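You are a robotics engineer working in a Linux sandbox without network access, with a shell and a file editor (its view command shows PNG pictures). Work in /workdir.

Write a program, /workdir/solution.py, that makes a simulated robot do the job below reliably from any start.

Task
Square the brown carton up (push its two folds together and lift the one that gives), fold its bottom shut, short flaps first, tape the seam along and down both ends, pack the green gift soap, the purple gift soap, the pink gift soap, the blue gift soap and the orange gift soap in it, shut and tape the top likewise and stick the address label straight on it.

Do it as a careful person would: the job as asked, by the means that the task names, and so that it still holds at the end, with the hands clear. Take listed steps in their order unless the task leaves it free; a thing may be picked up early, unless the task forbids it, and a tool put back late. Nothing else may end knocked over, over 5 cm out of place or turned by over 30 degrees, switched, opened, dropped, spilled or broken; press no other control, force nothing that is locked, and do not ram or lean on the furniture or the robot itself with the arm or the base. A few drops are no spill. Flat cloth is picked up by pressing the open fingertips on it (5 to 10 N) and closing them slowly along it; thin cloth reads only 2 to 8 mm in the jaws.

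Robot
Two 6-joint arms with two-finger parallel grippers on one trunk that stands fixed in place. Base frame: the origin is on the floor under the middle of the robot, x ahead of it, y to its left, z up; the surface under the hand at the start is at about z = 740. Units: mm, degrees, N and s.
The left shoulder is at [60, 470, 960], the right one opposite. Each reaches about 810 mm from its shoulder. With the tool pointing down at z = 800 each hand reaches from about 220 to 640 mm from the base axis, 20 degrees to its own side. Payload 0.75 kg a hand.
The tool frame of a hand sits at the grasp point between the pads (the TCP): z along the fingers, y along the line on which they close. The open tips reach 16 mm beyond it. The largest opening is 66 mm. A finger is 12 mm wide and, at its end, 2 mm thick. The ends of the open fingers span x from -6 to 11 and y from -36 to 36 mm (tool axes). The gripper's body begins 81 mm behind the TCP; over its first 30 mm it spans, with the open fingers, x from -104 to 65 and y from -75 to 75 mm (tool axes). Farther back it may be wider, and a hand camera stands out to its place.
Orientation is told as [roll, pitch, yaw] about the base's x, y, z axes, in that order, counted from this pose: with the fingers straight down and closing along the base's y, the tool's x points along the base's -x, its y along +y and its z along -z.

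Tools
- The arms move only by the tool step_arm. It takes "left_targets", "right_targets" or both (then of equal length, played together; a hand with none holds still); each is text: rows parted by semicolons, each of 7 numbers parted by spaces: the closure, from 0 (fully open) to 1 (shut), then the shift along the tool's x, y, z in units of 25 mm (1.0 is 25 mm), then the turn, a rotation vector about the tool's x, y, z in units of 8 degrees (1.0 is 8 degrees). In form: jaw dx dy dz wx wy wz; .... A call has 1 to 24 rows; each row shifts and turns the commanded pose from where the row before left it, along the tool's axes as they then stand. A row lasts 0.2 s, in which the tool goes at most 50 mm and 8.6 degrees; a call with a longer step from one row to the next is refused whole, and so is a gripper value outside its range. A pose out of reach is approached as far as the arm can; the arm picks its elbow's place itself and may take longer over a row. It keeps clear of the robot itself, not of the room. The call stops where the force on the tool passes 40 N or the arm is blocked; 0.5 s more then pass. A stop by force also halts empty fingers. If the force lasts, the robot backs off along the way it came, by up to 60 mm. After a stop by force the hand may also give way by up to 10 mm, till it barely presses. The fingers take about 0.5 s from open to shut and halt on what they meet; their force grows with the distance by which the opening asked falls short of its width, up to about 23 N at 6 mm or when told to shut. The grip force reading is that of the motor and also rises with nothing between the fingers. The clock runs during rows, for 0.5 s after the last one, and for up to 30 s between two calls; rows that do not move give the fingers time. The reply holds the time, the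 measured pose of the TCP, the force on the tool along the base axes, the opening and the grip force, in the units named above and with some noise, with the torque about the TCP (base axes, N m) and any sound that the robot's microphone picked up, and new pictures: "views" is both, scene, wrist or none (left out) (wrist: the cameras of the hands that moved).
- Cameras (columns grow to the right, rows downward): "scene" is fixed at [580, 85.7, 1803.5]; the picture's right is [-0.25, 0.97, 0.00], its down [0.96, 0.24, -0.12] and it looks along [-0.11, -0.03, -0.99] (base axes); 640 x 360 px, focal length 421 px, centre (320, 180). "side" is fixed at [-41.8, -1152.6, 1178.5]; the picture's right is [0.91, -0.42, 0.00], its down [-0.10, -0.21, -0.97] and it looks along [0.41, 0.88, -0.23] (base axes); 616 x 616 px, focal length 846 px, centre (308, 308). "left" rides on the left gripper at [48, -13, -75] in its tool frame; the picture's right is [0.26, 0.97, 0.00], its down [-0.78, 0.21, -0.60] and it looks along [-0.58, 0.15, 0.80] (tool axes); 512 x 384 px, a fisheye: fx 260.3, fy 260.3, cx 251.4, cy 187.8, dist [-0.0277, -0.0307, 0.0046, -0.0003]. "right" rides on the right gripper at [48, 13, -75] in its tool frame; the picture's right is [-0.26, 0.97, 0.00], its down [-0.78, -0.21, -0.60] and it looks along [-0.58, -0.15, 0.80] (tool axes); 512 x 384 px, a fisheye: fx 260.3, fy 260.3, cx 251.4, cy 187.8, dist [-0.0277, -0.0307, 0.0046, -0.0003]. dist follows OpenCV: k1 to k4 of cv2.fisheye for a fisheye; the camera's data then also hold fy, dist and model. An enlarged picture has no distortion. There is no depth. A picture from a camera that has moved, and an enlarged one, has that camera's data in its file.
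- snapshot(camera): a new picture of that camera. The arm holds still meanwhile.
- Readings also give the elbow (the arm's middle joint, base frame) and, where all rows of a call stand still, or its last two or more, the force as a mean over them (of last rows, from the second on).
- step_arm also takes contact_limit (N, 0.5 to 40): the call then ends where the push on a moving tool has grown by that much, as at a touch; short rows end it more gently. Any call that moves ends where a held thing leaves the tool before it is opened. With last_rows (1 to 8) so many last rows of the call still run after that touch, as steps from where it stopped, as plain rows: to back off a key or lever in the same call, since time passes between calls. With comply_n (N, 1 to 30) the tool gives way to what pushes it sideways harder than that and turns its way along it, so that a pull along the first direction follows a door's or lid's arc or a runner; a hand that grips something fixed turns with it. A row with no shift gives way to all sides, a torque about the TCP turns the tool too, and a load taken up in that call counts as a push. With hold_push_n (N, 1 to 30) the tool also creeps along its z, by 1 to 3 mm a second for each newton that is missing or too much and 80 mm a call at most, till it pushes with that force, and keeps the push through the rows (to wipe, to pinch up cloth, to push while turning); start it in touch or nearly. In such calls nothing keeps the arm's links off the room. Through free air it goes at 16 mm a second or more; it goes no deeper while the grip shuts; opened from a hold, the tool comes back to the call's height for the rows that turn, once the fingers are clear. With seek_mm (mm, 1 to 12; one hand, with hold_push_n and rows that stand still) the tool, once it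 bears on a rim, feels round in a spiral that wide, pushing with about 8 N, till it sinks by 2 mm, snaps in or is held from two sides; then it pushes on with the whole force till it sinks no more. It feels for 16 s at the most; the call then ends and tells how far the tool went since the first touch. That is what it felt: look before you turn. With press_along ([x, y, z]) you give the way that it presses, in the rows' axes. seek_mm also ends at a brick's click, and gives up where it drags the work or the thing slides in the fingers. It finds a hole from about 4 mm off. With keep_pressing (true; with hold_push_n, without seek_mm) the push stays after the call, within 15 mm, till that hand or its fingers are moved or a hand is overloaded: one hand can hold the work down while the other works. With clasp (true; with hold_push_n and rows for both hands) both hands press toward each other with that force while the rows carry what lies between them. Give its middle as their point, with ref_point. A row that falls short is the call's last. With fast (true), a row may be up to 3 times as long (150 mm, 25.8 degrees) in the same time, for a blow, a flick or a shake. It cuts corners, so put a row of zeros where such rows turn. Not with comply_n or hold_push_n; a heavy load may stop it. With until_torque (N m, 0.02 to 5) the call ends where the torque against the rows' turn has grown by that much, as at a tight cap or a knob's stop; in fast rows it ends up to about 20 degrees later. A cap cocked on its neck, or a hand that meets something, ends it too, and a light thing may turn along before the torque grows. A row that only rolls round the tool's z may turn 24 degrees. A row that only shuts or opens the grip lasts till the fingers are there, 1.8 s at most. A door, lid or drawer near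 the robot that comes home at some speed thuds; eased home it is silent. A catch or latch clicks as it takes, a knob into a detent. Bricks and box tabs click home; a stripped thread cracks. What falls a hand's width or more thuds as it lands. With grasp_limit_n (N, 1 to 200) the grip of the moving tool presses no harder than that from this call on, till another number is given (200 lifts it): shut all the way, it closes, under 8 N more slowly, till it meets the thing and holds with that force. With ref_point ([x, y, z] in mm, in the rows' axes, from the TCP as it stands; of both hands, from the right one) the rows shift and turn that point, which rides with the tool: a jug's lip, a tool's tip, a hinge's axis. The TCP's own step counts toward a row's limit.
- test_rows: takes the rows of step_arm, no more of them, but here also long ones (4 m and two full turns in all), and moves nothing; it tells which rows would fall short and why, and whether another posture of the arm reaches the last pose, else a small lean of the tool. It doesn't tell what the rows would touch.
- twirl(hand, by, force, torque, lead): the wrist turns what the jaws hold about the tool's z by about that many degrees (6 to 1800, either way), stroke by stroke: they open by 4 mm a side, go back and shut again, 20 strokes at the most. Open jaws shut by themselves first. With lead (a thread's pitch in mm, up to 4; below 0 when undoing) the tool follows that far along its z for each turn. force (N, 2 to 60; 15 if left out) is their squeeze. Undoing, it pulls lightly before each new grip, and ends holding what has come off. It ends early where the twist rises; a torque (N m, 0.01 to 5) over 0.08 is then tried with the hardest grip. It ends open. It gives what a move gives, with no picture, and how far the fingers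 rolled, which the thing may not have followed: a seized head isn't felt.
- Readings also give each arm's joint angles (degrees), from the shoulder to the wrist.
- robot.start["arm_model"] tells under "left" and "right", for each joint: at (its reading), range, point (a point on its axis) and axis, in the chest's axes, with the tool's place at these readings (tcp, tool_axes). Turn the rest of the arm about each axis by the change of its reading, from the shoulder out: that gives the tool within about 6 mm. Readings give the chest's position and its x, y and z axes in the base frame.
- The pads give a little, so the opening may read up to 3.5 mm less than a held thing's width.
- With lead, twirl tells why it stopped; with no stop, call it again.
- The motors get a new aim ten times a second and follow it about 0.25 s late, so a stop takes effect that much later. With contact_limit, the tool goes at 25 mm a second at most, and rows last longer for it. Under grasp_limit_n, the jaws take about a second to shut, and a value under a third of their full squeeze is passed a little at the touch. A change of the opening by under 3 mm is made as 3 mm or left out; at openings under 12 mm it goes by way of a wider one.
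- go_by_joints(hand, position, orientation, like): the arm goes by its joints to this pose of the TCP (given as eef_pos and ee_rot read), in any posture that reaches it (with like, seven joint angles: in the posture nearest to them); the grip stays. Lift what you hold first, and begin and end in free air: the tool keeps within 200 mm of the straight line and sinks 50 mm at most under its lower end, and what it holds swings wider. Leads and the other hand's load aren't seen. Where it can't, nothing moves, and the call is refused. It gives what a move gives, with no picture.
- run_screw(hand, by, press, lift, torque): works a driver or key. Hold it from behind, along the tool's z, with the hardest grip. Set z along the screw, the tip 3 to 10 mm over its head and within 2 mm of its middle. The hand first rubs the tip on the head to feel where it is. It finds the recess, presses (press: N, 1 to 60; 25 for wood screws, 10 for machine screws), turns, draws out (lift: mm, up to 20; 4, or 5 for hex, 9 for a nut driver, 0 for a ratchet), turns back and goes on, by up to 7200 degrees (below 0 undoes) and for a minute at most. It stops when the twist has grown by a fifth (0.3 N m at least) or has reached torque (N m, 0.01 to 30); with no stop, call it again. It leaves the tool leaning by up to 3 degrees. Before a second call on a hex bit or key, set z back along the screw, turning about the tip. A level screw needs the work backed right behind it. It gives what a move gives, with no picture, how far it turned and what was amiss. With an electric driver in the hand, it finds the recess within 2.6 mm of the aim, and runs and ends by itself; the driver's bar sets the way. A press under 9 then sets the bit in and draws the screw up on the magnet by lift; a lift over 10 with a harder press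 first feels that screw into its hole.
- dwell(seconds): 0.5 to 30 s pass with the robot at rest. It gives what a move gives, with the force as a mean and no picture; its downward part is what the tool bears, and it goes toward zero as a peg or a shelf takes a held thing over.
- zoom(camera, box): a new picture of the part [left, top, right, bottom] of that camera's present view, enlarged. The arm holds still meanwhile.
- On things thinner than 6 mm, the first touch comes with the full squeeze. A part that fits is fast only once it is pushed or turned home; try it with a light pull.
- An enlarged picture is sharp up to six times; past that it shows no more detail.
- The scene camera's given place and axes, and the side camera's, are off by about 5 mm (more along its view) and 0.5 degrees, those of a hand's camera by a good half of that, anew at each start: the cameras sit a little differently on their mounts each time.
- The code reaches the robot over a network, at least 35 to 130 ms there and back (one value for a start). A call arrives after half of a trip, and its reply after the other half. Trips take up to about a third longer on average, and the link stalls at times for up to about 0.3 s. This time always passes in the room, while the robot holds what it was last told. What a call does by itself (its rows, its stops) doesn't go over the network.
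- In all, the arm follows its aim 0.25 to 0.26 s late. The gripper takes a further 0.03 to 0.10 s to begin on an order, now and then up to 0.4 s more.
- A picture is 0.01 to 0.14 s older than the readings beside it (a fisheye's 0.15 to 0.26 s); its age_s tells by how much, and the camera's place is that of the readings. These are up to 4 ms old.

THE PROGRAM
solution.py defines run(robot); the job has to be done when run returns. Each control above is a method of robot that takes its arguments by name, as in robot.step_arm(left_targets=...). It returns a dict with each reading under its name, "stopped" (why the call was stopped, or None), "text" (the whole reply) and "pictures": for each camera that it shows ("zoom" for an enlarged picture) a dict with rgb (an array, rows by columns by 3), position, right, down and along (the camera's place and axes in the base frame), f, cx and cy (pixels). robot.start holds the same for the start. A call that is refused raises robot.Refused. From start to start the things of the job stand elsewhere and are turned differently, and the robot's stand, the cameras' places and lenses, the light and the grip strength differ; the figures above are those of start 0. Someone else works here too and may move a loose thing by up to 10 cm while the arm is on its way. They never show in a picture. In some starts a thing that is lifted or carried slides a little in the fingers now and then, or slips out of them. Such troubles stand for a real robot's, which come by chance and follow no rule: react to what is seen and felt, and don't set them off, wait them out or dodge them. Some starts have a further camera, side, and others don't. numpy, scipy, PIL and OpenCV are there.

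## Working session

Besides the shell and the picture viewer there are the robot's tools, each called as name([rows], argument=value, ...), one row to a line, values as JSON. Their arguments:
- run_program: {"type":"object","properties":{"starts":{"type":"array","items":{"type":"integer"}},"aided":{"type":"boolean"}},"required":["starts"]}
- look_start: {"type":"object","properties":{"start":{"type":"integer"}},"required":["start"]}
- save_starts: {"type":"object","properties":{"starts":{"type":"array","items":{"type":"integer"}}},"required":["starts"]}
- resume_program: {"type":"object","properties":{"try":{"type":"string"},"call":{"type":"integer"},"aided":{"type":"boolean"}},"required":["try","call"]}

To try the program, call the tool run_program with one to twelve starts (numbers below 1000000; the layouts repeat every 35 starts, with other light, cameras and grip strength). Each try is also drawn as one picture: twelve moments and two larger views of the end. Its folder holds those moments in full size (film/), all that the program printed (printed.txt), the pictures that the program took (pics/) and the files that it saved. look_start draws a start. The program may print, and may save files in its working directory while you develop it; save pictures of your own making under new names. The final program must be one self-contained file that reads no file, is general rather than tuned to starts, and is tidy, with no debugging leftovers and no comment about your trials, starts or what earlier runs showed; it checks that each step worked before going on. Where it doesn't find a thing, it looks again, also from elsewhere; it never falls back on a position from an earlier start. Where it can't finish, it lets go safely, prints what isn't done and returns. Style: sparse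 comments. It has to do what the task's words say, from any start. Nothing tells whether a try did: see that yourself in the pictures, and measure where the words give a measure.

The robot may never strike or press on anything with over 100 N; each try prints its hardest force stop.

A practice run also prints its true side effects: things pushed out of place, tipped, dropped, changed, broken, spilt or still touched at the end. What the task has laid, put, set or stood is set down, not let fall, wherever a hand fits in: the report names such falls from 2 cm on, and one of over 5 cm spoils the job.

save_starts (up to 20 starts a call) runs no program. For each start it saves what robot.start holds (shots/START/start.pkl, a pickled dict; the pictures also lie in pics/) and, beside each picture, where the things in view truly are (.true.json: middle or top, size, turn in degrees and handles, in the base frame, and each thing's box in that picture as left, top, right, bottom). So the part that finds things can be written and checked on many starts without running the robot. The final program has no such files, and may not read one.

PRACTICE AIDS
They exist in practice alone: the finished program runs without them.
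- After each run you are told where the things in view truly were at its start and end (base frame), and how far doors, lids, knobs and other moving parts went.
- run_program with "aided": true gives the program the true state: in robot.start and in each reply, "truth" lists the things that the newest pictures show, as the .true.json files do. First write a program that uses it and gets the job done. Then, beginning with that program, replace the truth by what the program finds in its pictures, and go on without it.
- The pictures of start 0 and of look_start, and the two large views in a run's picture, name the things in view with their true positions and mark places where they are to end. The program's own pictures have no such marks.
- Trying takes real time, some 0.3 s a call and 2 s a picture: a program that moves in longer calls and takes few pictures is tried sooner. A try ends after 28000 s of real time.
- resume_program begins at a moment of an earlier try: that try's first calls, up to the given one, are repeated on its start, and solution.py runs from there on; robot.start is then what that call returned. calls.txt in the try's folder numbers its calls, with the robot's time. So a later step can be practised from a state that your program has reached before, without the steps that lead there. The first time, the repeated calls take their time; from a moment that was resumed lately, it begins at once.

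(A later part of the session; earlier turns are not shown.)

```bash
cd /workdir && cat f/h_job.py f/i_run.py
```

```text
    # ----------------------------------------------------------------------------- turning it over

    def turn_over(self):
        if self.carton.stance == ON_FLAPS:
            self.clasp(Carton(ON_END, self.turning_place, 90), self.carton.middle - self.carton.u * 15, 0)
        if self.carton.stance == ON_END:
            self.clasp(Carton(STANDING, self.turning_place, 90), self.carton.middle - self.carton.u * 24, 90)

    def clasp(self, goal, middle, roll):
        """Roll the carton by a quarter turn between the right hand's open tips and the left hand's shut ones."""
        box = self.carton

        def pose(arm, part, gap=None, back=0):
            swing = (goal.angle - box.angle) * part
            at = middle - arm.side * box.n * (78 + back)
            way = To(at, turn(box.n, roll) @ aim(box.angle, 13), 0)
            if gap is not None:
                way = box.tumbled(box.top + (goal.top - box.top) * part, rot_z(swing) @ turn(box.n, -90 * part), gap)(way)
            if arm is self.right:
                return way
            square = box.angle + swing + 180
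            return To(way.at, aim(square + np.clip(wrap(bearing(way.at - arm.shoulder) - square), -25, 25), 13), 1)

        def carry(arm):
            steps = [(0, None)] + [(part, 22) for part in np.linspace(0, 1, 13)] + [(1, -1)]
            return [pose(arm, part, gap).pushing(7 * arm.side * heading(box.angle + (goal.angle - box.angle) * part))
                    for part, gap in steps]

        for arm in self.rig.arms:
            arm.approach(pose(arm, 0, back=40), *carry(arm), back=UP * 90)
        self.rig.move({arm: [pose(arm, 0, back=10)] for arm in self.rig.arms})
        self.rig.trim(*self.rig.arms)
        self.rig.move({arm: carry(arm)[:1] for arm in self.rig.arms}, speed=25)
        self.rig.move({arm: carry(arm)[1:] for arm in self.rig.arms}, speed=55, spin=20)
        self.rig.move({arm: [pose(arm, 1, -1, 3).pushing(ZERO), pose(arm, 1, 5, 22)] for arm in self.rig.arms}, speed=40)
        self.rig.move({arm: [pose(arm, 1, 110, 40)] for arm in self.rig.arms})
        self.look(goal, corner=4, flaps=8)

    def drag(self, place, angle):
        """Slide the open carton by its near short flap."""
        box, arm = self.carton, self.left
        goal = box.moved(place, angle)
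        if norm(goal.top - box.top) < 12 and abs(goal.angle - box.angle) < 5:
            return
        arm.tip = ZERO
        way = [To(box.at(LONG, 0, 36) * (1 - t) + goal.at(LONG, 0, 36) * t,
                  aim(box.angle + (goal.angle - box.angle) * t + 180, 80)) for t in np.linspace(0, 1, 7)]
        arm.approach(way[0].by(UP * 75).shut(.35), *way, back=UP * 20)
        arm.go(way[0])
        arm.grip(1, rows=4, grasp_limit_n=200)
        if not 1 < arm.gap < 8:
            raise Trouble("the flap is not in the jaws")
        arm.move(*way[1:], speed=50, spin=15)
        self.rig.follow({arm: way[-1:]}, tolerance=2.5)
        arm.move(To(jaw=.35, push=ZERO), To(), To())
        arm.shift(UP * 80)
        arm.empty()
        self.look(goal, flaps=10)

    def splay(self):
        """Break in the creases of the long flaps, which are too stiff to fold without shifting the carton."""
        box = self.carton

        def pose(arm, stage, length=44):
            out = np.interp(stage, range(4), (0, 62, -20, 10) if arm is self.left else (0, 58, 30, 30))
            swing = turn(box.u, -arm.side * out)
            return To(box.at(42 + arm.side * 33, -arm.side * SHORT, -2) + swing @ UP * length, swing @ aim(box.angle - 90, 88))

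        def bend(first, last):
            self.rig.move({arm: [pose(arm, stage) for stage in np.linspace(first, last, 9)[1:]]
                           for arm in self.rig.arms}, spin=20)

        for arm in self.rig.arms:
            arm.tip = ZERO
            arm.approach(pose(arm, 0, 115).shut(.3), *(pose(arm, stage / 2) for stage in range(5)), back=UP * 20)
        self.rig.move({arm: [pose(arm, 0)] for arm in self.rig.arms})
        self.rig.trim(*self.rig.arms)
        self.rig.move({arm: [To(jaw=1)] * 4 for arm in self.rig.arms}, grasp_limit_n=200)
        if not all(1 < arm.gap < 8 for arm in self.rig.arms):
            raise Trouble("a flap is not in the jaws")
        for stage in range(3):
            bend(stage, stage + 1)
            self.rig.wait(2 if stage < 2 else .5)
        self.rig.move({arm: [To(jaw=.45)] * 3 + [pose(arm, 3, 115)] for arm in self.rig.arms})
        for arm in self.rig.arms:
            arm.shift(UP * 40)
            arm.empty()
        self.look(box.folded(0, 0, -10, -32), flaps=(8, 8, 20, 20))

    # ------------------------------------------------------------------------------------- packing

    def pack(self, colour):
        box, arm = self.carton, self.left
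        along, lean, rise = SLOTS[colour]

        def above(z, dip=75):
            return To(level(box.at(along, -22, 0), z), turn(box.n, lean) @ aim(box.angle + 180, dip))

        way = [above(955, 60), above(892, 73), above(830 + rise)]
        grip, dip = self.take_soap(colour, way)
        try:
            arm.move(grip.by(UP * 45).shut(), grip.by(UP * 175).shut(), way[0], speed=150)
            self.rig.trim(arm)
            arm.move(*way[1:])
            arm.move(above(753 + rise + 29 * cos(lean) + 25 * sin(abs(lean)) + 39 * sin(75 - dip)), speed=50)
        except Trouble:
            if 43 < arm.gap < 55:
                arm.move(To(level(arm.at, 955)), grip.by(UP * 175).shut(), grip.by(UP * 30).shut())
            raise
        if not 43 < arm.gap < 55:
            raise Trouble(f"the {colour} soap slipped")
        arm.grip(.11)
        arm.load = 0
        arm.move(To(arm.goal.at - arm.rot[:, 2] * 20), *way[1::-1])
        arm.empty()
        del self.soaps[colour]
        self.look(flaps=8)

    def take_soap(self, colour, way):
        arm, soap = self.left, self.find_soap(colour)
        arm.tip = ZERO
        grip, dip = self.soap_grip(soap, way)
        arm.approach(grip.by(UP * 62), grip, grip.by(UP * 175), *way, back=UP * 53)
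        picture = self.eye.glance(arm)
        seen = refined(picture, soap, SOAP, 14, 12)
        if not seen:
            raise Trouble(f"the {colour} soap is not under the hand")
        grip = soap.carrying(grip, seen)
        arm.go(grip.by(UP * 24), speed=60)
        arm.lower(grip)
        arm.grip(1, rows=6, grasp_limit_n=12)
        if not 43 < arm.gap < 55:
            raise Trouble(f"the {colour} soap is not in the jaws")
        arm.load = .11
        return grip, dip

    def find_soap(self, colour):
        """The soap that lies nearest to where this one was seen last."""
        def finder(picture):
            others = [soap.middle for name, soap in self.soaps.items() if name != colour]
            soaps = [soap for soap in find_soaps(picture, near, 150)
                     if all(norm(soap.middle - other) > 12 for other in others)]
            return min(soaps, key=lambda soap: norm(soap.middle - near), default=None)

        near = self.soaps[colour].middle
        self.rig.tuck()
        self.soaps[colour] = self.eye.find(f"the {colour} soap", finder, near, 320)
        return self.soaps[colour]

    def soap_grip(self, soap, way):
        """The most upright grip across the soap that the arm can reach and carry on from."""
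        def pose(azimuth, dip, side):
            return To(soap.at(0, 0, -2), aim(azimuth, dip) @ turn(vec(1, 0, 0), side), 0)

        def cost(choice):
            grip = pose(*choice)
            return 10 * max(norm(arm.wrist(grip)) - REACH, 0) - choice[1] + 2 * abs(choice[2]) + 15 * grip.rot[1, 2]

        arm = self.left
        for choice in sorted(product((soap.angle, soap.angle + 180), (75, 68, 62, 56), (0, 8, -8, 15, -15, 22, -22)),
                             key=cost):
            grip = pose(*choice)
            if any(least > 8 for least, _ in arm.postures([grip.by(UP * 115), grip, grip.by(UP * 175), *way])):
                return grip, choice[1]
        raise Trouble("a soap is out of reach")

    # ---------------------------------------------------------------------------- folding the top

    def fold_top(self):
        """The soaps stop the short flaps at level, so they have to be held until a long flap is over them."""
        box, left, right, pose = self.carton, self.left, self.right, self.on_long_flap
        if box.flaps[2] < 25:
            self.hold_short_flaps()
            left.approach(pose(left, -32, 50, 22), pose(left, 85, 50), back=UP * 70)
            self.rig.follow({left: [pose(left, angle, 50) for angle in np.linspace(-30, 72, 8)]})
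            right.shift(right.rot[:, 2] * -40, UP * 110 - box.n * 40)
            right.empty()
        else:
            left.approach(pose(left, 35, 50, 15), pose(left, 85, 50), back=UP * 70)
        self.rig.follow({left: [pose(left, 72, 50), pose(left, 86, 50)]})
        left.move(self.brace().by(UP * 3).pushing(-3 * UP), self.brace().pushing(-16 * UP), speed=60)
        right.approach(pose(right, -32, off=22), pose(right, 85), back=UP * 70 - box.u * 20)
        self.rig.follow({right: [pose(right, angle) for angle in np.linspace(-30, 86, 9)]})
        self.leave_long_flaps()

    def hold_short_flaps(self):
        """Each hand folds one in; then the right hand's open fingers wedge between the two."""
        box, left, right = self.carton, self.left, self.right

        def pose(arm, angle):
            length = np.interp(angle, (40, 100), (48, 56 if arm is right else 38))
            at = (box.at(-arm.side * LONG, -10, -6)
                  + flap_point(arm.side * box.u, max(angle, 0), length, np.interp(angle, (-20, 0, 90), (25, 8, 2))))
            if arm is left:
                return To(at, aim(box.angle - 90, 47), 1)
            return To(at, frame(tan(15) * box.n - UP, box.u), 0)

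        right.tip = vec(0, -33, 16)
        for arm in self.rig.arms:
            arm.approach(pose(arm, -20), pose(arm, 50), pose(arm, 100), back=UP * 80)
        self.rig.follow({arm: [pose(arm, angle) for angle in np.linspace(0, 100, 7)] for arm in self.rig.arms})
        self.rig.follow({right: [To(box.at(along, -10, -18)) for along in (-44, -34)]}, tolerance=3)
        right.move(To(box.at(-34, -10, -26), push=-14 * UP))
        left.shift(box.u * 55 + UP * 55, box.n * 30 + UP * 60)

    # ----------------------------------------------------------------------------------- labelling

    def stick_label(self):
        self.take_label()
        self.lay_label()
        self.press_label()

    def take_label(self):
        """Pinch the corner that juts out over the feeder, and peel the label off."""
        label, arm = self.find_label(self.label.middle, 120), self.right
        arm.tip = ZERO
        grip = To(label.at(*LABEL_GRIP, 2), frame(aim(label.angle + 75, 14)[:, 2], UP), .65)
        arm.approach(grip.by(-50 * grip.rot[:, 2]), grip, back=UP * 130)
        arm.go(grip, speed=40)
        arm.grip(1, rows=5, grasp_limit_n=200)
        arm.shift(UP * 20, UP * 50 - heading(label.angle) * 10, speed=30)
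        arm.held = np.array([(label.at(a, b) - grip.at) @ grip.rot for a in (-57, 57) for b in (-38, 38)])
        arm.shift(UP * 100)

    def lay_label(self):
        """Lay it beside the seam, far end first, and hold that end down while the jaws let go."""
        box, arm, other = self.carton, self.right, self.left
        goal = Thing(box.at(0, LABEL_ACROSS, 14), box.angle - 90)
        laid = To(goal.at(*LABEL_GRIP), turn(box.n, -10) @ frame(aim(box.angle - 15, 14)[:, 2], UP))
        pin = To(box.at(-25, LABEL_ACROSS, 0), aim(bearing(box.top - other.shoulder) - 4, 46), 1)
        other.travel(pin.by(UP * 100 + box.n * 120), pin)
        arm.approach(laid.by(UP * 35), laid, back=UP * 95)
        held = find_label(self.eye.close_up(box.top, 300), goal.at(0, 0, 35), 40, goal.angle)
        if not held:
            raise Trouble("the label is not in the jaws")
        laid = held.carrying(arm.pose(arm.q), goal)
        arm.go(laid.by(UP * 14), laid, speed=30)
        other.go(pin.by(UP * 30))
        other.move(pin.pushing(-8 * UP), speed=30)
        arm.grip(.85)
        arm.shift(-36 * box.n, speed=25)
        other.shift(UP * 40, UP * 50 + box.n * 110)
        arm.shift(UP * 110)
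        arm.empty()
        self.look()

    def press_label(self):
        box, arm = self.carton, self.right
        label = self.find_label(box.at(0, LABEL_ACROSS, 1), 70, box.angle - 90)
        dabs = [To(label.at(along, across), aim(box.angle, 72), 1) for along, across in (
            (0, 0), (0, 26), (-44, 26), (-44, 0), (-44, -24), (0, -24), (44, -24), (44, 0), (44, 26))]
        arm.approach(dabs[0].by(UP * 15), *dabs, back=UP * 90)
        for dab in dabs:
            arm.move(dab.by(UP * 10), dab.pushing(-7 * UP), To(), dab.by(UP * 10).pushing(ZERO), speed=50)
        arm.shift(UP * 90)
        self.look()


def flap_point(inward, angle, length, off):
    """From a flap's hinge to a point `off` outside its face, when it is folded in by `angle`."""
    return length * (inward * sin(angle) + UP * cos(angle)) + off * (UP * sin(angle) - inward * cos(angle))


GUN_IN_HAND = frame(vec(cos(41.5), 0, -sin(41.5)), vec(0, -1, 0))
ROLLER = vec(133, 37, 132)
GUN_CARRY = vec(10, 0, 90, 0, 60, -60)


SLOTS = dict(zip(WRAPPERS, ((-52, -20, 0), (52, 20, 0), (0, 0, 0), (-50, -18, 30), (50, 18, 30))))
LABEL_GRIP, LABEL_ACROSS = (-49, -24), -32


def run(robot):
    job = Job(robot)
    steps = job.steps()
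    for index, (_, step) in enumerate(steps):
        try:
            job.attempt(step)
        except Trouble as trouble:
            with suppress(Trouble):
                job.rig.tuck()
            print(f"Stopped, as {trouble}. Not done:", "; ".join(name for name, _ in steps[index:]))
            return
    print("The carton is packed, taped and labelled.")
```

```bash
cd /workdir && cat f/c_pic.py f/d_fit.py f/e_see.py
```

```text
# ---------------------------------------------------------------------------------------- pictures

class Picture:
    def __init__(self, data, error=np.zeros(6)):
        self.rgb = np.asarray(data["rgb"])
        self.place = vec(*data["position"]) + error[:3]
        self.axes = np.array([data[name] for name in ("right", "down", "along")], float) @ turn(error[3:]).T
        self.focal, self.centre = data["f"], vec(data["cx"], data["cy"])

    def pixel(self, points):
        local = (points - self.place) @ self.axes.T
        return self.centre + self.focal * local[..., :2] / np.maximum(local[..., 2:], 1)

    def scale(self, point):
        """Pixels to the millimetre."""
        return self.focal / ((point - self.place) @ self.axes[2])

    def point(self, pixels, z):
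        rays = (pixels - self.centre) / self.focal @ self.axes[:2] + self.axes[2]
        return self.place + rays * (z - self.place[2]) / rays[..., 2:]

    def colours(self, points):
        return cv2.remap(self.rgb, np.float32(self.pixel(points)), None, cv2.INTER_LINEAR,
                         borderMode=cv2.BORDER_REPLICATE).astype(np.float32)


def grid(centre, angle, half_length, half_width, step):
    """Level points round `centre`: rows follow each other along `angle`, columns to the left of it."""
    along, across = (np.arange(-half, half + step / 2, step)[:, None] for half in (half_length, half_width))
    return centre + (along * heading(angle))[:, None] + across * heading(angle + 90)


def polygon(corners, shape):
    mask = np.zeros(shape, np.uint8)
    cv2.fillConvexPoly(mask, cv2.convexHull(np.round(corners * 16).astype(np.int32)), 255, cv2.LINE_AA, 4)
    return mask.astype(np.float32) / 255


class Eye:
    """The scene camera. It is tied to the arms by the fingertips that it has seen."""

    SPREAD = np.r_[[6] * 3, [.5] * 3, [1.3, .4, .4, 3, 1.7, 3] * 2]
    SHOWN = ((67, 51, 69, -72, 81, 73), (76, 47, 87, -99, 52, 85), (61, 42, 98, 26, -32, 27),
             (41, 58, 64, -102, -71, 18), (29, 35, 101, -81, -53, 47))

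    def __init__(self, rig):
        self.rig, self.error = rig, np.zeros(6)
        self.whole = rig.robot.start["pictures"]["scene"]
        self.sights = []

    def overview(self):
        return Picture(self.rig.call("snapshot", camera="scene")["pictures"]["scene"], self.error)

    def zoom(self, point, span):
        whole = Picture(self.whole, self.error)
        size = vec(*whole.rgb.shape[1::-1])
        half = size / 2 * min(span * whole.scale(point) / size[1], 1)
        middle = np.clip(whole.pixel(point), half, size - half)
        box = [int(value) for value in (*middle - half, *middle + half)]
        return self.rig.call("zoom", camera="scene", box=box)["pictures"]["zoom"]

    def close_up(self, point, span):
        return Picture(self.zoom(point, span), self.error)

    def glance(self, arm):
        """A picture of what lies before a hand's fingers."""
        data = self.rig.call("zoom", camera=arm.name, box=[76, 30, 436, 300])["pictures"]["zoom"]
        (tcp, rot, _), (read_tcp, read_rot, _) = arm.forward(arm.q), arm.forward(arm.q - arm.zero)
        place, twist = vec(*data["position"]), rot @ read_rot.T
        return Picture(data, np.r_[tcp + twist @ (place - read_tcp) - place, turn_between(np.eye(3), twist)])

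    def from_hand(self, point):
        arm = min(self.rig.arms, key=lambda arm: norm(point - arm.shoulder) + 1000 * arm.busy)
        rot = aim(bearing(point - arm.shoulder), 86)
        arm.empty()
        arm.travel(To(point + rot @ vec(130, 0, -160), rot, 0))
        arm.grip(0, rows=1)
        picture = self.glance(arm)
        self.rig.tuck(arm)
        return picture

    def find(self, name, finder, point, span):
        """What `finder` makes of a picture of a place; failing that, of a wider one, then of one from a hand."""
        for view in (lambda: self.close_up(point, span), lambda: self.close_up(point, 1.5 * span),
                     lambda: self.from_hand(point)):
            found = finder(view())
            if found:
                return found
        raise Trouble(f"{name} was not found")

    def survey(self):
        for arm in self.rig.arms:
            seen = sum(self.show(arm, q) for q in self.SHOWN)
            self.rig.tuck(arm)
            if seen < 3:
                raise Trouble(f"the scene camera did not see the {arm.name} fingers")

    def show(self, arm, q):
        arm.row = arm.row._replace(jaw=0)
        arm.glide(arm.route(vec(*q)))
        arm.grip(0, rows=1)
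        data = self.zoom(arm.at, 190)
        pixels = find_fingertips(Picture(data, self.error), *arm.forward(arm.q)[:2])
        if pixels is not None:
            self.sights.append((arm, arm.q, data, pixels))
            self.refit()
        return pixels is not None

    def refit(self):
        def misfit(errors):
            self.error, self.rig.left.zero, self.rig.right.zero = np.split(errors * self.SPREAD, 3)
            misses = []
            for arm, q, data, pixels in self.sights:
                tcp, rot, _ = arm.forward(q)
                picture = Picture(data, self.error)
                first, second = (picture.pixel(tcp + OPEN_TIPS @ rot.T) - pixels) / picture.scale(tcp)
                misses += [*(first + second) / 2, *(first - second)]
            return np.r_[errors, 2.5 * np.arcsinh(np.array(misses) / 2.5)]

        misfit(least_squares(misfit, np.zeros(18)).x)


OPEN_TIPS = np.array([(2.7, -34, 13.3), (2.7, 34, 13.3)])


def find_fingertips(picture, tcp, rot):
    """The pixels of the open fingers' two tips, dark against wood or card."""
    scale = picture.scale(tcp)
    half, span, play = (int(mm * scale) for mm in (30, 45, 4))
    warmth = picture.rgb @ np.float32([1, 0, -.8])
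    places, matches = picture.pixel(tcp + OPEN_TIPS @ rot.T), []
    for side, tip, place in zip((-1, 1), OPEN_TIPS, places):
        def finger(length, grow):
            sections = ((grow, 5, -1, 1), (-length, 5 + .35 * length, .07 * length - 1, .48 * length + 1))
            corners = [(a * (x + grow), side * y, z) for z, x, inside, outside in sections
                       for a in (-1, 1) for y in (inside - grow, outside + grow)]
            return polygon(picture.pixel(tcp + (tip + corners) @ rot.T) - place + half, (2 * half + 1,) * 2)

        inner, outer = finger(16, 0), finger(16, 3) * (1 - finger(40, 0))
        patch = cv2.getRectSubPix(warmth, (2 * (half + span) + 1,) * 2, tuple(place))
        low, high = np.percentile(patch, [3, 80])
        behind = np.clip((patch - low) / (high - low) * 4 - 1.5, 0, 1).astype(np.float32)
        matches.append(cv2.matchTemplate(behind, outer / outer.sum() - inner / inner.sum(), cv2.TM_CCORR))
    both = sum(cv2.dilate(match, np.ones((2 * play + 1,) * 2)) for match in matches)
    near = polygon(cv2.minMaxLoc(both)[3] + (play + 1) * vec((-1, -1), (-1, 1), (1, -1), (1, 1)), both.shape)
    peaks = [cv2.minMaxLoc(match * near) for match in matches]
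    if min(peak[1] for peak in peaks) > .55:
        return places + np.array([peak[3] for peak in peaks]) - span


# --------------------------------------------------------------------------- shapes seen in pictures

class Edges:
    """How strongly, and which way, edges run in a picture; shapes made of quadrangles are fitted to it."""

    def __init__(self, picture, near):
        self.picture, self.scale = picture, picture.scale(near)
        tones = np.log(cv2.GaussianBlur(picture.rgb.astype(np.float32), (0, 0), max(.7 * self.scale, .7)) + 12)
        tones += 1.5 * (tones - tones.mean(axis=2, keepdims=True))
        down, right = np.gradient(tones, axis=(0, 1))
        strength = (right ** 2 + down ** 2).sum(axis=2)
        field = np.dstack([(down ** 2 - right ** 2).sum(axis=2), -2 * (right * down).sum(axis=2)])
        self.field = field / (strength + 8 * np.median(strength))[..., None]

    def visible(self, quads):
        """Sample places on the edges that nothing hides: the corners between which they lie, and where."""
        corners = quads.reshape(-1, 3)
        ends = np.roll(np.arange(len(corners)).reshape(-1, 4), -1, axis=1).ravel()
        counts = (norm(corners[ends] - corners, axis=1) / 8).astype(int) + 1
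        first = np.repeat(np.arange(len(corners)), counts)
        part = np.concatenate([(np.arange(count) + .5) / count for count in counts])[:, None]
        points = corners[first] + (corners[ends[first]] - corners[first]) * part
        rays = self.picture.place - points
        rays /= norm(rays, axis=1, keepdims=True)
        seen = ~np.tril(norm(points[:, None] - points, axis=2) < 3.5, -1).any(axis=1)
        for origin, one, _, other in quads:
            sides = np.broadcast_to(np.column_stack([one - origin, other - origin]), (len(points), 3, 2))
            hit = np.linalg.solve(np.dstack([sides, 1e-6 - rays]), (points - origin)[..., None])[..., 0]
            seen &= (np.abs(hit[:, :2] - .5).max(axis=1) > .495) | (hit[:, 2] < 2.5)
        return first[seen], ends[first][seen], part[seen]

    def scores(self, quads, samples, field):
        first, second, part = samples
        pixels = self.picture.pixel(quads.reshape(len(quads), -1, 3)).astype(np.float32)
        x, y = (pixels[:, second] - pixels[:, first]).transpose(2, 0, 1)
        found = cv2.remap(field, pixels[:, first] + np.dstack([x, y]) * part.astype(np.float32), None, cv2.INTER_LINEAR)
        return ((x * x - y * y) * found[..., 0] + 2 * x * y * found[..., 1]) / (x * x + y * y + 4)

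    def fit(self, shape, guess, span, lever):
        """The state within `span` of `guess` in which `shape` fits best, and how well (up to 1).

        `lever` tells how many millimetres the edges move for each unit of the state.
        """
        random = np.random.default_rng(0)
        count = int(np.clip(np.prod(np.maximum(span * lever / 2.5, 1)[:4]), 300, 40000))
        states, best = guess + span * random.uniform(-1, 1, (count, len(guess))), guess
        for blur in (5, 4, 3, 3, 2, 2, 1.5, 1.5, 1, 1, 1, 1):
            samples = self.visible(shape(best[None])[0])
            field = cv2.GaussianBlur(self.field, (0, 0), blur * self.scale)
            scores = np.concatenate([self.scores(shape(some), samples, field).mean(axis=1)
                                     for some in np.array_split(states, len(states) // 300)])
            order = np.argsort(-scores * (1 - .1 * (((states - guess) / (span + 1e-6)) ** 2).mean(axis=1)))
            elite, best = states[order[:10 + int(10 * blur)]], states[order[:4]].mean(axis=0)
            best = best if blur < 2 else elite[0]
            steps = random.normal(size=(500, len(guess))) * random.uniform(0, blur, (500, 1)) / lever
            states = np.vstack([elite, np.clip(np.resize(elite, steps.shape) + steps, guess - span, guess + span)])
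        return best, scores[order[0]]


def placed(points, states):
    """Points of a shape in the base frame, for states that begin with x, y and a turn."""
    x, y, angle = states[:, :3, None, None].transpose(1, 0, 2, 3)
    along, across, z = np.moveaxis(points, -1, 0)
    return np.stack([x + along * cos(angle) - across * sin(angle), y + along * sin(angle) + across * cos(angle),
                     z + 0 * x], axis=-1)


def block(length, width, bottom, top):
    """The shape of a block's top and sides; with no height, of a sheet."""
    ring = np.array([(-1, -1), (1, -1), (1, 1), (-1, 1)]) * vec(length, width) / 2
    quads = [[(*corner, top) for corner in ring]]
    if top > bottom:
        quads += [[(*a, bottom), (*b, bottom), (*b, top), (*a, top)] for a, b in zip(ring, np.roll(ring, -1, axis=0))]
    return lambda states: placed(np.array(quads), states)


LYING, ON_FLAPS, ON_END, STANDING = "lying", "on its flaps", "on its end", "standing"
LONG, SHORT, DEEP, FLAP, TAPE = 111.5, 76.5, 48, 75, 48


class Carton:
    """Where the carton is and how it is folded. On the table, `u` runs along it and `n` across it.

    Its state is x, y, the bearing of n, the angle between its walls, and how far the upper flaps at
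    +u, -u, +n and -n are folded in. A lying carton is placed by the middle of its lowest wall.
    """

    LEVER = vec(1, 1, 2, 1.8, 1, 1, 1, 1)

    def __init__(self, stance, place, angle, corner=90, flaps=(0, 0, 0, 0)):
        self.stance, self.angle, self.corner, self.flaps = stance, angle, corner, vec(*flaps)
        self.state = vec(place[0], place[1], angle, corner, *flaps)
        self.taped = all(self.flaps == 90)
        self.n, self.u = heading(angle), heading(angle + 90)
        self.height = {LYING: 0, ON_FLAPS: 2 * DEEP + FLAP - 2, ON_END: 2 * LONG, STANDING: 2 * DEEP - 1}[stance]
        self.top = level(place, TABLE + self.height)
        self.corners = self.panels(self.state[None]).reshape(-1, 3)
        self.middle = self.corners.reshape(4, 12, 3)[:, :4].mean(axis=(0, 1))

    def at(self, along, across, up):
        return self.top + self.u * along + self.n * across + UP * up

    def moved(self, place, angle):
        return Carton(self.stance, place, angle, self.corner, self.flaps)

    def folded(self, *flaps):
        return Carton(self.stance, self.top, self.angle, self.corner, flaps)

    def panels(self, states):
        count, quads = len(states), []
        lower = np.full(count, 0 if self.stance in (LYING, ON_FLAPS) else 90)
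        for upper, (out, depth, half, hinge) in zip(states[:, 4:].T, (
                (vec(1, 0, 0), LONG, SHORT, DEEP - 5), (vec(-1, 0, 0), LONG, SHORT, DEEP - 5),
                (vec(0, 1, 0), SHORT, LONG, DEEP - 1), (vec(0, -1, 0), SHORT, LONG, DEEP - 1))):
            side, foot = np.cross(UP, out), np.tile(out * (depth - 1), (count, 1))
            quads.append([foot + side * a * (half - 1) + UP * b * hinge for a, b in ((-1, -1), (1, -1), (1, 1), (-1, 1))])
            for way, angle in ((UP, upper[:, None]), (-UP, lower[:, None])):
                bare = FLAP - TAPE / 2 * (self.taped and half == LONG and way is UP)
                root, flap = foot + way * hinge, bare * (way * cos(angle) - out * sin(angle))
                quads.append([root + side * a * (half - 4) + b * flap for a, b in ((-1, 0), (1, 0), (1, 1), (-1, 1))])
        u, n, h = np.array(quads).transpose(3, 2, 0, 1)
        corner = states[:, 3, None, None]
        if self.stance == LYING:
            n = n + SHORT - 1
            points = h, u - n * cos(corner), TABLE + 3 + n * sin(corner) + np.minimum(n, 4) * cos(corner)
        elif self.stance == ON_END:
            points = n, -h, TABLE + LONG + u
        else:
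            points = n * sin(corner), u - n * cos(corner), self.top[2] - DEEP + 1 + h
        return placed(np.stack(points, axis=-1), states)

    def tumbled(self, place, rot, gap):
        """A function that takes a pose along as the carton is turned by `rot` and held `gap` above `place`."""
        middle = level(place, TABLE + gap - ((self.corners - self.middle) @ rot.T)[:, 2].min())
        return lambda pose: pose._replace(at=middle + rot @ (pose.at - self.middle), rot=rot @ pose.rot)

    def roof(self, points):
        """How high a travelling hand must stay over these places."""
        local, corners = ((p - self.top) @ np.array([self.u, self.n]).T for p in (points, self.corners))
        outside = np.maximum(corners.min(axis=0) - local, local - corners.max(axis=0)).max(axis=1)
        return np.where(outside < 35, self.corners[:, 2].max() + 22, 0)

    def fitted(self, edges, shift, swing, corner=0, flaps=0):
        span = np.r_[shift, shift, swing, corner, np.ones(4) * flaps * (not self.taped)]
        state, score = edges.fit(self.panels, self.state, span, self.LEVER)
        return Carton(self.stance, state, state[2], state[3], state[4:].round()), score


# ------------------------------------------------------------------------------ things on the table

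LABEL_TOP, HANDLE_HEIGHT, HUB_TOP, SOAP_TOP = 824, 778, 807, 779
WRAPPERS = {"green": 85, "purple": 295, "pink": 345, "blue": 220, "orange": 22}


def mean_over(image, step, angle, along, across):
    """At each cell of a grid, the image's mean over a turned rectangle that is given from that cell."""
    half = int(norm([np.abs(along).max(), np.abs(across).max()]) / step) + 1
    corners = np.array([rot_z(angle) @ vec(a, b, 0) for a in along for b in across])[:, 1::-1]
    kernel = polygon(corners / step + half, (2 * half + 1,) * 2)
    return cv2.filter2D(image, -1, kernel / kernel.sum())


def lighter_than_around(image, step, angle, parts, length, width):
    around = [mean_over(image, step, angle, along, across) for s in (-1, 1) for along, across in (
        (s * vec(length / 2 + 3, length / 2 + 10), vec(-.4, .4) * width),
        (vec(-.45, .45) * length, s * vec(width / 2 + 3, width / 2 + 10)))]
    inside = [mean_over(image, step, angle, vec(*part), vec(-.4, .4) * width) for part in parts]
    return np.min(inside, axis=0) - np.mean(around, axis=0) - np.std(around, axis=0)


SOAP = block(77, 49, SOAP_TOP - 28, SOAP_TOP - 1)
HANDLE = block(129, 21, HANDLE_HEIGHT - 15, HANDLE_HEIGHT + 15)


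def refined(picture, thing, shape, shift=8, swing=10):
    guess = vec(*thing.middle[:2], thing.angle)
    state, score = Edges(picture, thing.middle).fit(shape, guess, vec(shift, shift, swing), vec(1, 1, .7))
    return Thing(level(state, thing.middle[2]), state[2]) if score > .25 else None


def find_label(picture, near, span, angle=0):
    """The white label, with its length within 20 degrees of `angle`."""
    points, angles = grid(near, 0, span, span, 3), angle + np.arange(-20, 21, 5)
    white = np.log(picture.colours(points)[..., 2] + 30)
    contrast = np.array([lighter_than_around(white, 3, a, ((-50, 0), (0, 50)), 114, 76) for a in angles])
    which, *cell = np.unravel_index(contrast.argmax(), contrast.shape)
    if contrast.max() > .15:
        return refined(picture, Thing(points[tuple(cell)], angles[which]), block(114, 76, near[2], near[2]))


def find_gun(picture, near):
    """The lying tape gun: the middle of its red handle, and the way from there along it to the roller."""
    points = grid(level(near, HANDLE_HEIGHT), 0, 280, 200, 2)
    red, green, blue = picture.colours(points).transpose(2, 0, 1)
    mask = ((green < .6 * red) & (green - blue < .22 * (red - blue)) & (red > 35)).astype(np.uint8)
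    mask = cv2.morphologyEx(cv2.morphologyEx(mask, cv2.MORPH_CLOSE, np.ones((2, 2))), cv2.MORPH_OPEN, np.ones((3, 3)))
    handles, hubs = [], []
    for contour in cv2.findContours(mask, cv2.RETR_EXTERNAL, cv2.CHAIN_APPROX_SIMPLE)[0]:
        (column, row), sides, _ = cv2.minAreaRect(contour)
        middle, (width, length) = points[0, 0] + 2 * vec(row, column, 0), 2 * np.sort(sides)
        if 105 < length < 165 and 14 < width < 52:
            handles.append(middle)
        elif 58 < width and length < 88:
            hubs.append(picture.point(picture.pixel(middle), HUB_TOP))
    for handle, hub in product(handles, hubs):
        if 108 < norm((hub - handle)[:2]) < 145:
            gun = Thing(handle, bearing(hub - handle) - atan(29, 122))
            return refined(picture, gun, HANDLE, 6, 2)


def find_soaps(picture, near, span):
    """Soaps, by their two bare ends, which are lighter than what lies round them."""
    points, angles = grid(level(near, SOAP_TOP), 0, span, span, 3), np.arange(0, 180, 7.5)
    light = np.log(picture.colours(points)[..., 1] + 20)
    contrast = np.array([lighter_than_around(light, 3, a, ((-36, -26), (26, 36)), 78, 50) for a in angles])
    soaps = []
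    while contrast.max() > .25:
        which, *cell = np.unravel_index(contrast.argmax(), contrast.shape)
        soap = Thing(points[tuple(cell)], angles[which])
        contrast[:, norm(points - soap.middle, axis=2) < 50] = 0
        soaps.append(refined(picture, soap, SOAP))
    return [soap for soap in soaps if soap]


def likeness(picture, soap):
    """How much of each wrapper's hue the soap's band shows; glare makes all of them small."""
    rgb = picture.colours(grid(soap.middle, soap.angle, 19, 20, 2))
    hue, saturation, _ = cv2.cvtColor(rgb, cv2.COLOR_RGB2HSV).reshape(-1, 3).T
    return np.array([np.mean(saturation * np.exp(-(wrap(hue - other) / 30) ** 2)) for other in WRAPPERS.values()])


def taped_part(picture, carton):
    """How much of the seam is covered by the tape, which is more orange than the card beside it."""
    red, _, blue = cv2.blur(picture.colours(grid(carton.top, carton.angle + 90, 100, 60, 2)), (3, 3)).transpose(2, 0, 1)
    orange = np.log((red + 10) / (blue + 10))
    return np.mean(orange[:, 22:39].max(axis=1) > np.median(orange[:, np.r_[:13, -13:0]], axis=1) + .25)


def find_bounds(picture, carton):
    """How far ahead the table begins, and the foot of the card that stands behind the carton."""
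    middle = level(vec(470, carton.at(-75, 0, 0)[1]), TABLE)
    points = grid(middle, 0, 300, 420, 2)
    red, _, blue = cv2.blur(picture.colours(points), (7, 3)).transpose(2, 0, 1)
    x, on_carton = points[:, 0, 0], norm(points - carton.top, axis=2) < 80
    warm = red - blue > .72 * np.median((red - blue)[on_carton])
    grey = 1 - blue / (red + 1) < .72 * np.median((1 - blue / (red + 1))[on_carton])
    grey &= (x > carton.top[0] + 60)[:, None]
    grey[-1] = True
    foot, beside = x[grey.argmax(axis=0)][130:-130], points[0, 130:-130, 1] - middle[1]
    lines = np.array(list(product(x, np.arange(-15, 16))))
    near = np.maximum(4 - np.abs(lines[:, :1] - tan(lines[:, 1:]) * beside - foot), 0)
    ahead, angle = lines[(near * (foot < x[-1])).sum(axis=1).argmax()]
    return np.median(x[warm.argmax(axis=0)]), Thing(vec(ahead, middle[1], TABLE), angle)
```

```bash
cd /workdir && cat dev/log.py dev/over.py dev/tr.sh dev/ed.py dev/show.py; ls dev; ls runs | tail -12
```

```text
# ---- development logging
import io as _io, sys as _sys
def fresh(k,age=1): t=Dev.truth.get(k); return t if t and Dev.n-t['n']<age else None
def true_middle():
    for a,b in (('brown carton','back wall'),('left wall','right wall')):
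        if fresh(a,4) and fresh(b,4):
            p,q=vec(*Dev.truth[a]['centre']),vec(*Dev.truth[b]['centre']); return (p+q)/2,p-q,a[0]
    return None,None,None
def hinges():
    K=('right wall','right bottom flap','left bottom flap','front bottom flap','back bottom flap','right top flap','left top flap','front top flap','back top flap')
    v=[f"{Dev.truth[k]['now']:.0f}" if fresh(k,4) else '?' for k in K]; return f"w{v[0]} b[{' '.join(v[1:5])}] t[{' '.join(v[5:])}]"
def say(*a): print(f'#{Dev.n}',*a)
_look=Job.look
def look(s,*expected,**k):
    Dev.tag='look '+Dev.step; e=expected[0] if expected else s.carton; Dev.meta=dict(stance=e.stance,state=e.state,freedom=k,error=s.eye.error)
    c=_look(s,*expected,**k); m,d,w=true_middle(); Dev.meta=None; Dev.tag=Dev.step; err=''
    if m is not None:
        Dev.off=m-c.middle; err=f'true-est {Dev.off}'
        if abs(d[2])<20 and norm(d)>100 and c.stance!=LYING: err+=f' {wrap(bearing(d)-c.angle,90):.0f}'
    say('look',c.stance[:6],c.state.round().astype(int),'moved',(c.state-e.state)[:3].round().astype(int),err,hinges()); return c
Job.look=look
def peek(job,point,span):
    "a picture for me only"
    side=job.rig.robot_pictures.get('side')
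    if side is None: return job.eye.zoom(point,span)
    p=Picture(side); h=min(span*p.scale(point)/2,308); m=np.clip(p.pixel(point),h,616-h); job.rig.call('zoom',camera='side',box=[int(v) for v in (*m-h,*m+h)])
def true_gun(arm):
    g=fresh('red tape gun')
    if not g: return None,None
    hp=vec(*g['handles'][0]); d=vec(*g['centre'])-hp; G0=arm.rot@GUN_IN_HAND
    def f(r):
        G=turn(r)@G0; return np.r_[G@vec(93.5,17.5,0)-d,2*(acos(G[2,2])-g['tilt']),.03*r]
    G=turn(least_squares(f,ZERO+.01).x)@G0
    return hp+G@vec(232.5,-33,0),G
_move=Arm.move
def move(s,*w,**k):
    _move(s,*w,**k)
    if Dev.gun and s.tip is ROLLER:
        j=Dev.job; b=j.carton; peek(j,s.at+UP*40,380); X,G=true_gun(s); f=lambda v:vec(v@b.u,v@b.n,v[2])
        say('gun goal',f(s.goal.at-b.top).round(),'read',f(s.at-b.top).round(),'F%.0f'%norm(s.row.push),*(() if X is None else ('true',f(X-Dev.off*vec(1,1,0)-b.top).round(),'tool',((X-Dev.off*vec(1,1,0)-s.at)@s.rot).round(),'tilt %.0f lean %.0f swing %.0f'%(atan(-f(G[:,0])[0],-G[2,0]),acos(G[2,2])-90,wrap(bearing(G[:,2])-b.angle+180)))))
Arm.move=move
_feel=Arm.feel
def feel(s,*a,**k): x=_feel(s,*a,**k); say('felt',s.name,x); return x
Arm.feel=feel
_grip=Arm.grip
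def grip(s,jaw,*a,**k):
    _grip(s,jaw,*a,**k)
    if jaw==1: say('gap',s.gap,'lag',s.lag)
Arm.grip=grip
_follow=Rig.follow
def follow(s,ways,**k):
    n=Dev.n; _follow(s,ways,**k); b=s.carton; f=lambda v:vec(v@b.u,v@b.n,v[2]).round()
    if Dev.peek: peek(Dev.job,b.top+UP*30,420)
    say('followed',Dev.n-n,*[f'{a.name[0]} at {f(a.at-b.top)} lag {f(a.lag)} push {f(a.row.push)}' for a in ways],*([hinges()] if Dev.peek else []))
Rig.follow=follow
def traced(name):
    f=getattr(Job,name)
    def g(s,*a,**k):
        r=f(s,*a,**k); say('end',name,*[f'{x.name[0]}z{x.at[2]:.0f}' for x in s.rig.arms if x.busy]); return r
    setattr(Job,name,g)
for _n in 'pin hold_shut take_gun put_gun'.split(): traced(_n)
class _P(_pk.Pickler):
    def persistent_id(s,o):
        if o is Dev.robot: return 'robot'
        if isinstance(o,type) and globals().get(o.__name__) is o and o.__module__==Job.__module__: return o.__name__
class _U(_pk.Unpickler):
    def persistent_load(s,i): return Dev.robot if i=='robot' else globals()[i]
Dev.peek=False; Dev.step=''; Dev.gun=True; Dev.off=ZERO
def drive(robot,resume=None,last=99,peeks=False):
    "resume=(run folder, step index)"
    Dev.robot=robot; first=0; Dev.peek=peeks
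    if resume:
        import glob
        first=resume[1]; Dev.n,Dev.off,job=_U(open(glob.glob(f"/workdir/runs/{resume[0]}_start{_os.getcwd().split('_start')[1]}/ck{first}.pkl")[0],'rb')).load()
        for a in job.rig.arms: a.read(robot.start)
        job.carton=job.rig.carton
    else:
        job=Job(robot); job.rig.robot_pictures=robot.start['pictures']
    Dev.job=job
    for i,(name,step) in list(enumerate(job.steps()))[first:last+1]:
        _P(open(f'ck{i}.pkl','wb')).dump((Dev.n,Dev.off,job)); Dev.step=Dev.tag=name; say('==',i,name,f't{Dev.t:.0f} real{_tm.time()-Dev.t0:.0f}')
        def told():
            try: return step()
            except Trouble as e:
                say('TROUBLE',str(e)[:150],[f'{f.name}:{f.lineno}' for f in _tb.extract_tb(e.__traceback__)[1:5]],*[f'{a.name[0]}{a.at.round()} gap{a.gap}' for a in job.rig.arms])
                try: peek(job,job.carton.middle,600); job.eye.overview(); say(hinges())
                except Exception: pass
                raise
        try: job.attempt(told)
        except Exception as e:
            say('FAILED',repr(e),[f'{f.name}:{f.lineno}' for f in _tb.extract_tb(e.__traceback__)[1:6]])
            try: peek(job,job.carton.middle,600); job.eye.overview(); say(hinges())
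            except Exception: pass
            return
        if i==0: say('zero',job.left.zero,job.right.zero,'bounds',round(job.edge),round(job.right_bound),round(job.left_bound),job.rig.card,'n',len(job.eye.sights))
    say('DONE',f't{Dev.t:.0f} real{_tm.time()-Dev.t0:.0f}')


_refined=refined
def refined(picture,thing,shape,*a):
    r=_refined(picture,thing,shape,*a)
    if picture.place[2]<1300 and len(a)==2 and a[0]>10: say('glance',None if r is None else ((r.middle-thing.middle)[:2].round(),round(r.angle-thing.angle)))
    return r
_tp=taped_part
def taped_part(*a): r=_tp(*a); say('taped %.2f'%r); return r
_rt=Job.run_tape
def run_tape(s,ends): _rt(s,ends); say('ends',ends)
Job.run_tape=run_tape
_fl=find_label
def find_label(picture,near,*a):
    r=_fl(picture,near,*a); say('label',r and ((r.middle-near)[:2].round(),round(r.angle-(a[1] if len(a)>1 else 0),1))); return r
# ---- development overlay (not part of the final program)
import pickle as _pk, os as _os, json as _js, time as _tm, traceback as _tb
np.set_printoptions(precision=1, suppress=True, linewidth=170)
class Dev:
    n=0; truth={}; t=0; t0=_tm.time(); tag=''; meta=None
_LOG=open('log.txt','w',buffering=1); import builtins as _bi
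def print(*a): _bi.print(*a,file=_LOG)
_call=Rig.call
def _logged(self,tool,**k):
    Dev.n+=1; f=getattr(self.robot,tool)
    class P:
        Refused=self.robot.Refused
        def __getattr__(s,name):
            def g(**kw):
                r=f(**kw); Dev.t=r.get('time_s',Dev.t)
                for t in r.get('truth',None) or []: Dev.truth[t['name'].replace('brown carton ','')]=dict(t,t=Dev.t,n=Dev.n)
                for cam,p in (r.get('pictures') or {}).items():
                    _os.makedirs('shot',exist_ok=True)
                    _pk.dump(dict({a:b for a,b in p.items() if a!='rgb'},png=cv2.imencode('.png',p['rgb'][...,::-1])[1],camera=kw.get('camera'),truth=r.get('truth'),tag=Dev.tag,meta=Dev.meta),open(f'shot/{Dev.n:04d}.pkl','wb'))
                for ln in r['text'].split('\n'):
                    if tool!='test_rows' and any(w in ln for w in('short by','heard')): print(f'#{Dev.n} NOTE',ln[:150])
                if r['stopped']: print(f'#{Dev.n} STOP',r['stopped'][:130])
                return r
            return g
    robot=self.robot; self.robot=P()
    try: return _call(self,tool,**k)
    finally: self.robot=robot
Rig.call=_logged
#!/bin/bash
# tr.sh run : troubles and endings
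for d in /workdir/runs/$1_start*; do echo "--- ${d##*_}"; grep -E "TROUBLE|FAILED|DONE|STOP|taped|ends|label|Error" $d/log.txt | grep -v "== " | cut -c1-${2:-190} | sed 's/np.float64//g; s/array//g' | awk '{k=$2 $3 $4 $5 $6; if(c[k]++<2)print}'; done
import os; os.chdir('/workdir')
def sub(f,a,b,n=1):
    if '/' not in f: f=[ 'f/'+x for x in sorted(os.listdir('f')) if x.startswith(f) and x.endswith('.py')][0]
    s=open(f).read(); assert s.count(a)>=1,(f,a)
    assert n!=1 or s.count(a)==1,('many',f,a)
    open(f,'w').write(s.replace(a,b))
def cut(f,a,b,new):
    "replace from a up to (not including) b"
    f=[ 'f/'+x for x in sorted(os.listdir('f')) if x.startswith(f) and x.endswith('.py')][0]
    s=open(f).read(); i=s.index(a); j=s.index(b,i+1) if b else len(s); open(f,'w').write(s[:i]+new+s[j:])
"show.py cols scale run:start:n,n,n ..."
from ld import *
cols,sc=int(sys.argv[1]),float(sys.argv[2]); ims=[]
for a in sys.argv[3:]:
    r,s,ns=a.split(':'); D=glob.glob(f'/workdir/runs/{r}_start{s}')[0]; have=sorted(int(f[-8:-4]) for f in glob.glob(D+'/shot/*.pkl'))
    for n in ns.split(','):
        for k in ([h for h in have if int(n.split('-')[0])<=h<=int(n.split('-')[1])] if '-' in n else [min(have,key=lambda h:abs(h-int(n)))]):
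            d=shot(f'{D}/shot/{k:04d}.pkl'); im=d['rgb']; f=sc*640/im.shape[1] if im.shape[1]>im.shape[0] else sc*480/im.shape[0]; im=cv2.resize(im,None,fx=f,fy=f,interpolation=cv2.INTER_AREA); cv2.putText(im,f'{s}#{k}',(4,16),0,.55,(255,255,0),2); ims.append(im)
sheet(ims,cols)
all.sh
bounds.pkl
ck.py
design.py
dry1.py
dry2.py
dry_extra.py
ed.py
fake.py
fit1.py
lay.py
ld.py
log.py
mv.py
over.py
probe.py
rectm.py
show.py
t_D.py
t_gl.py
t_gl2.py
t_look.py
t_sc.py
t_sc2.py
t_tail.py
t_tp.py
tips.py
tips2.py
tips3.py
tl.py
tr.sh
v1.py
v2.py
v3.py
v4.py
v5.py
v6.py
v7.py
x1.py
x2.py
x3.py
x4.py
107_start33
107_start5
108_start20
109_start20
110_start20
111_start42
111_start55
111_start59
111_start61
111_start64
111_start75
112_start64
```

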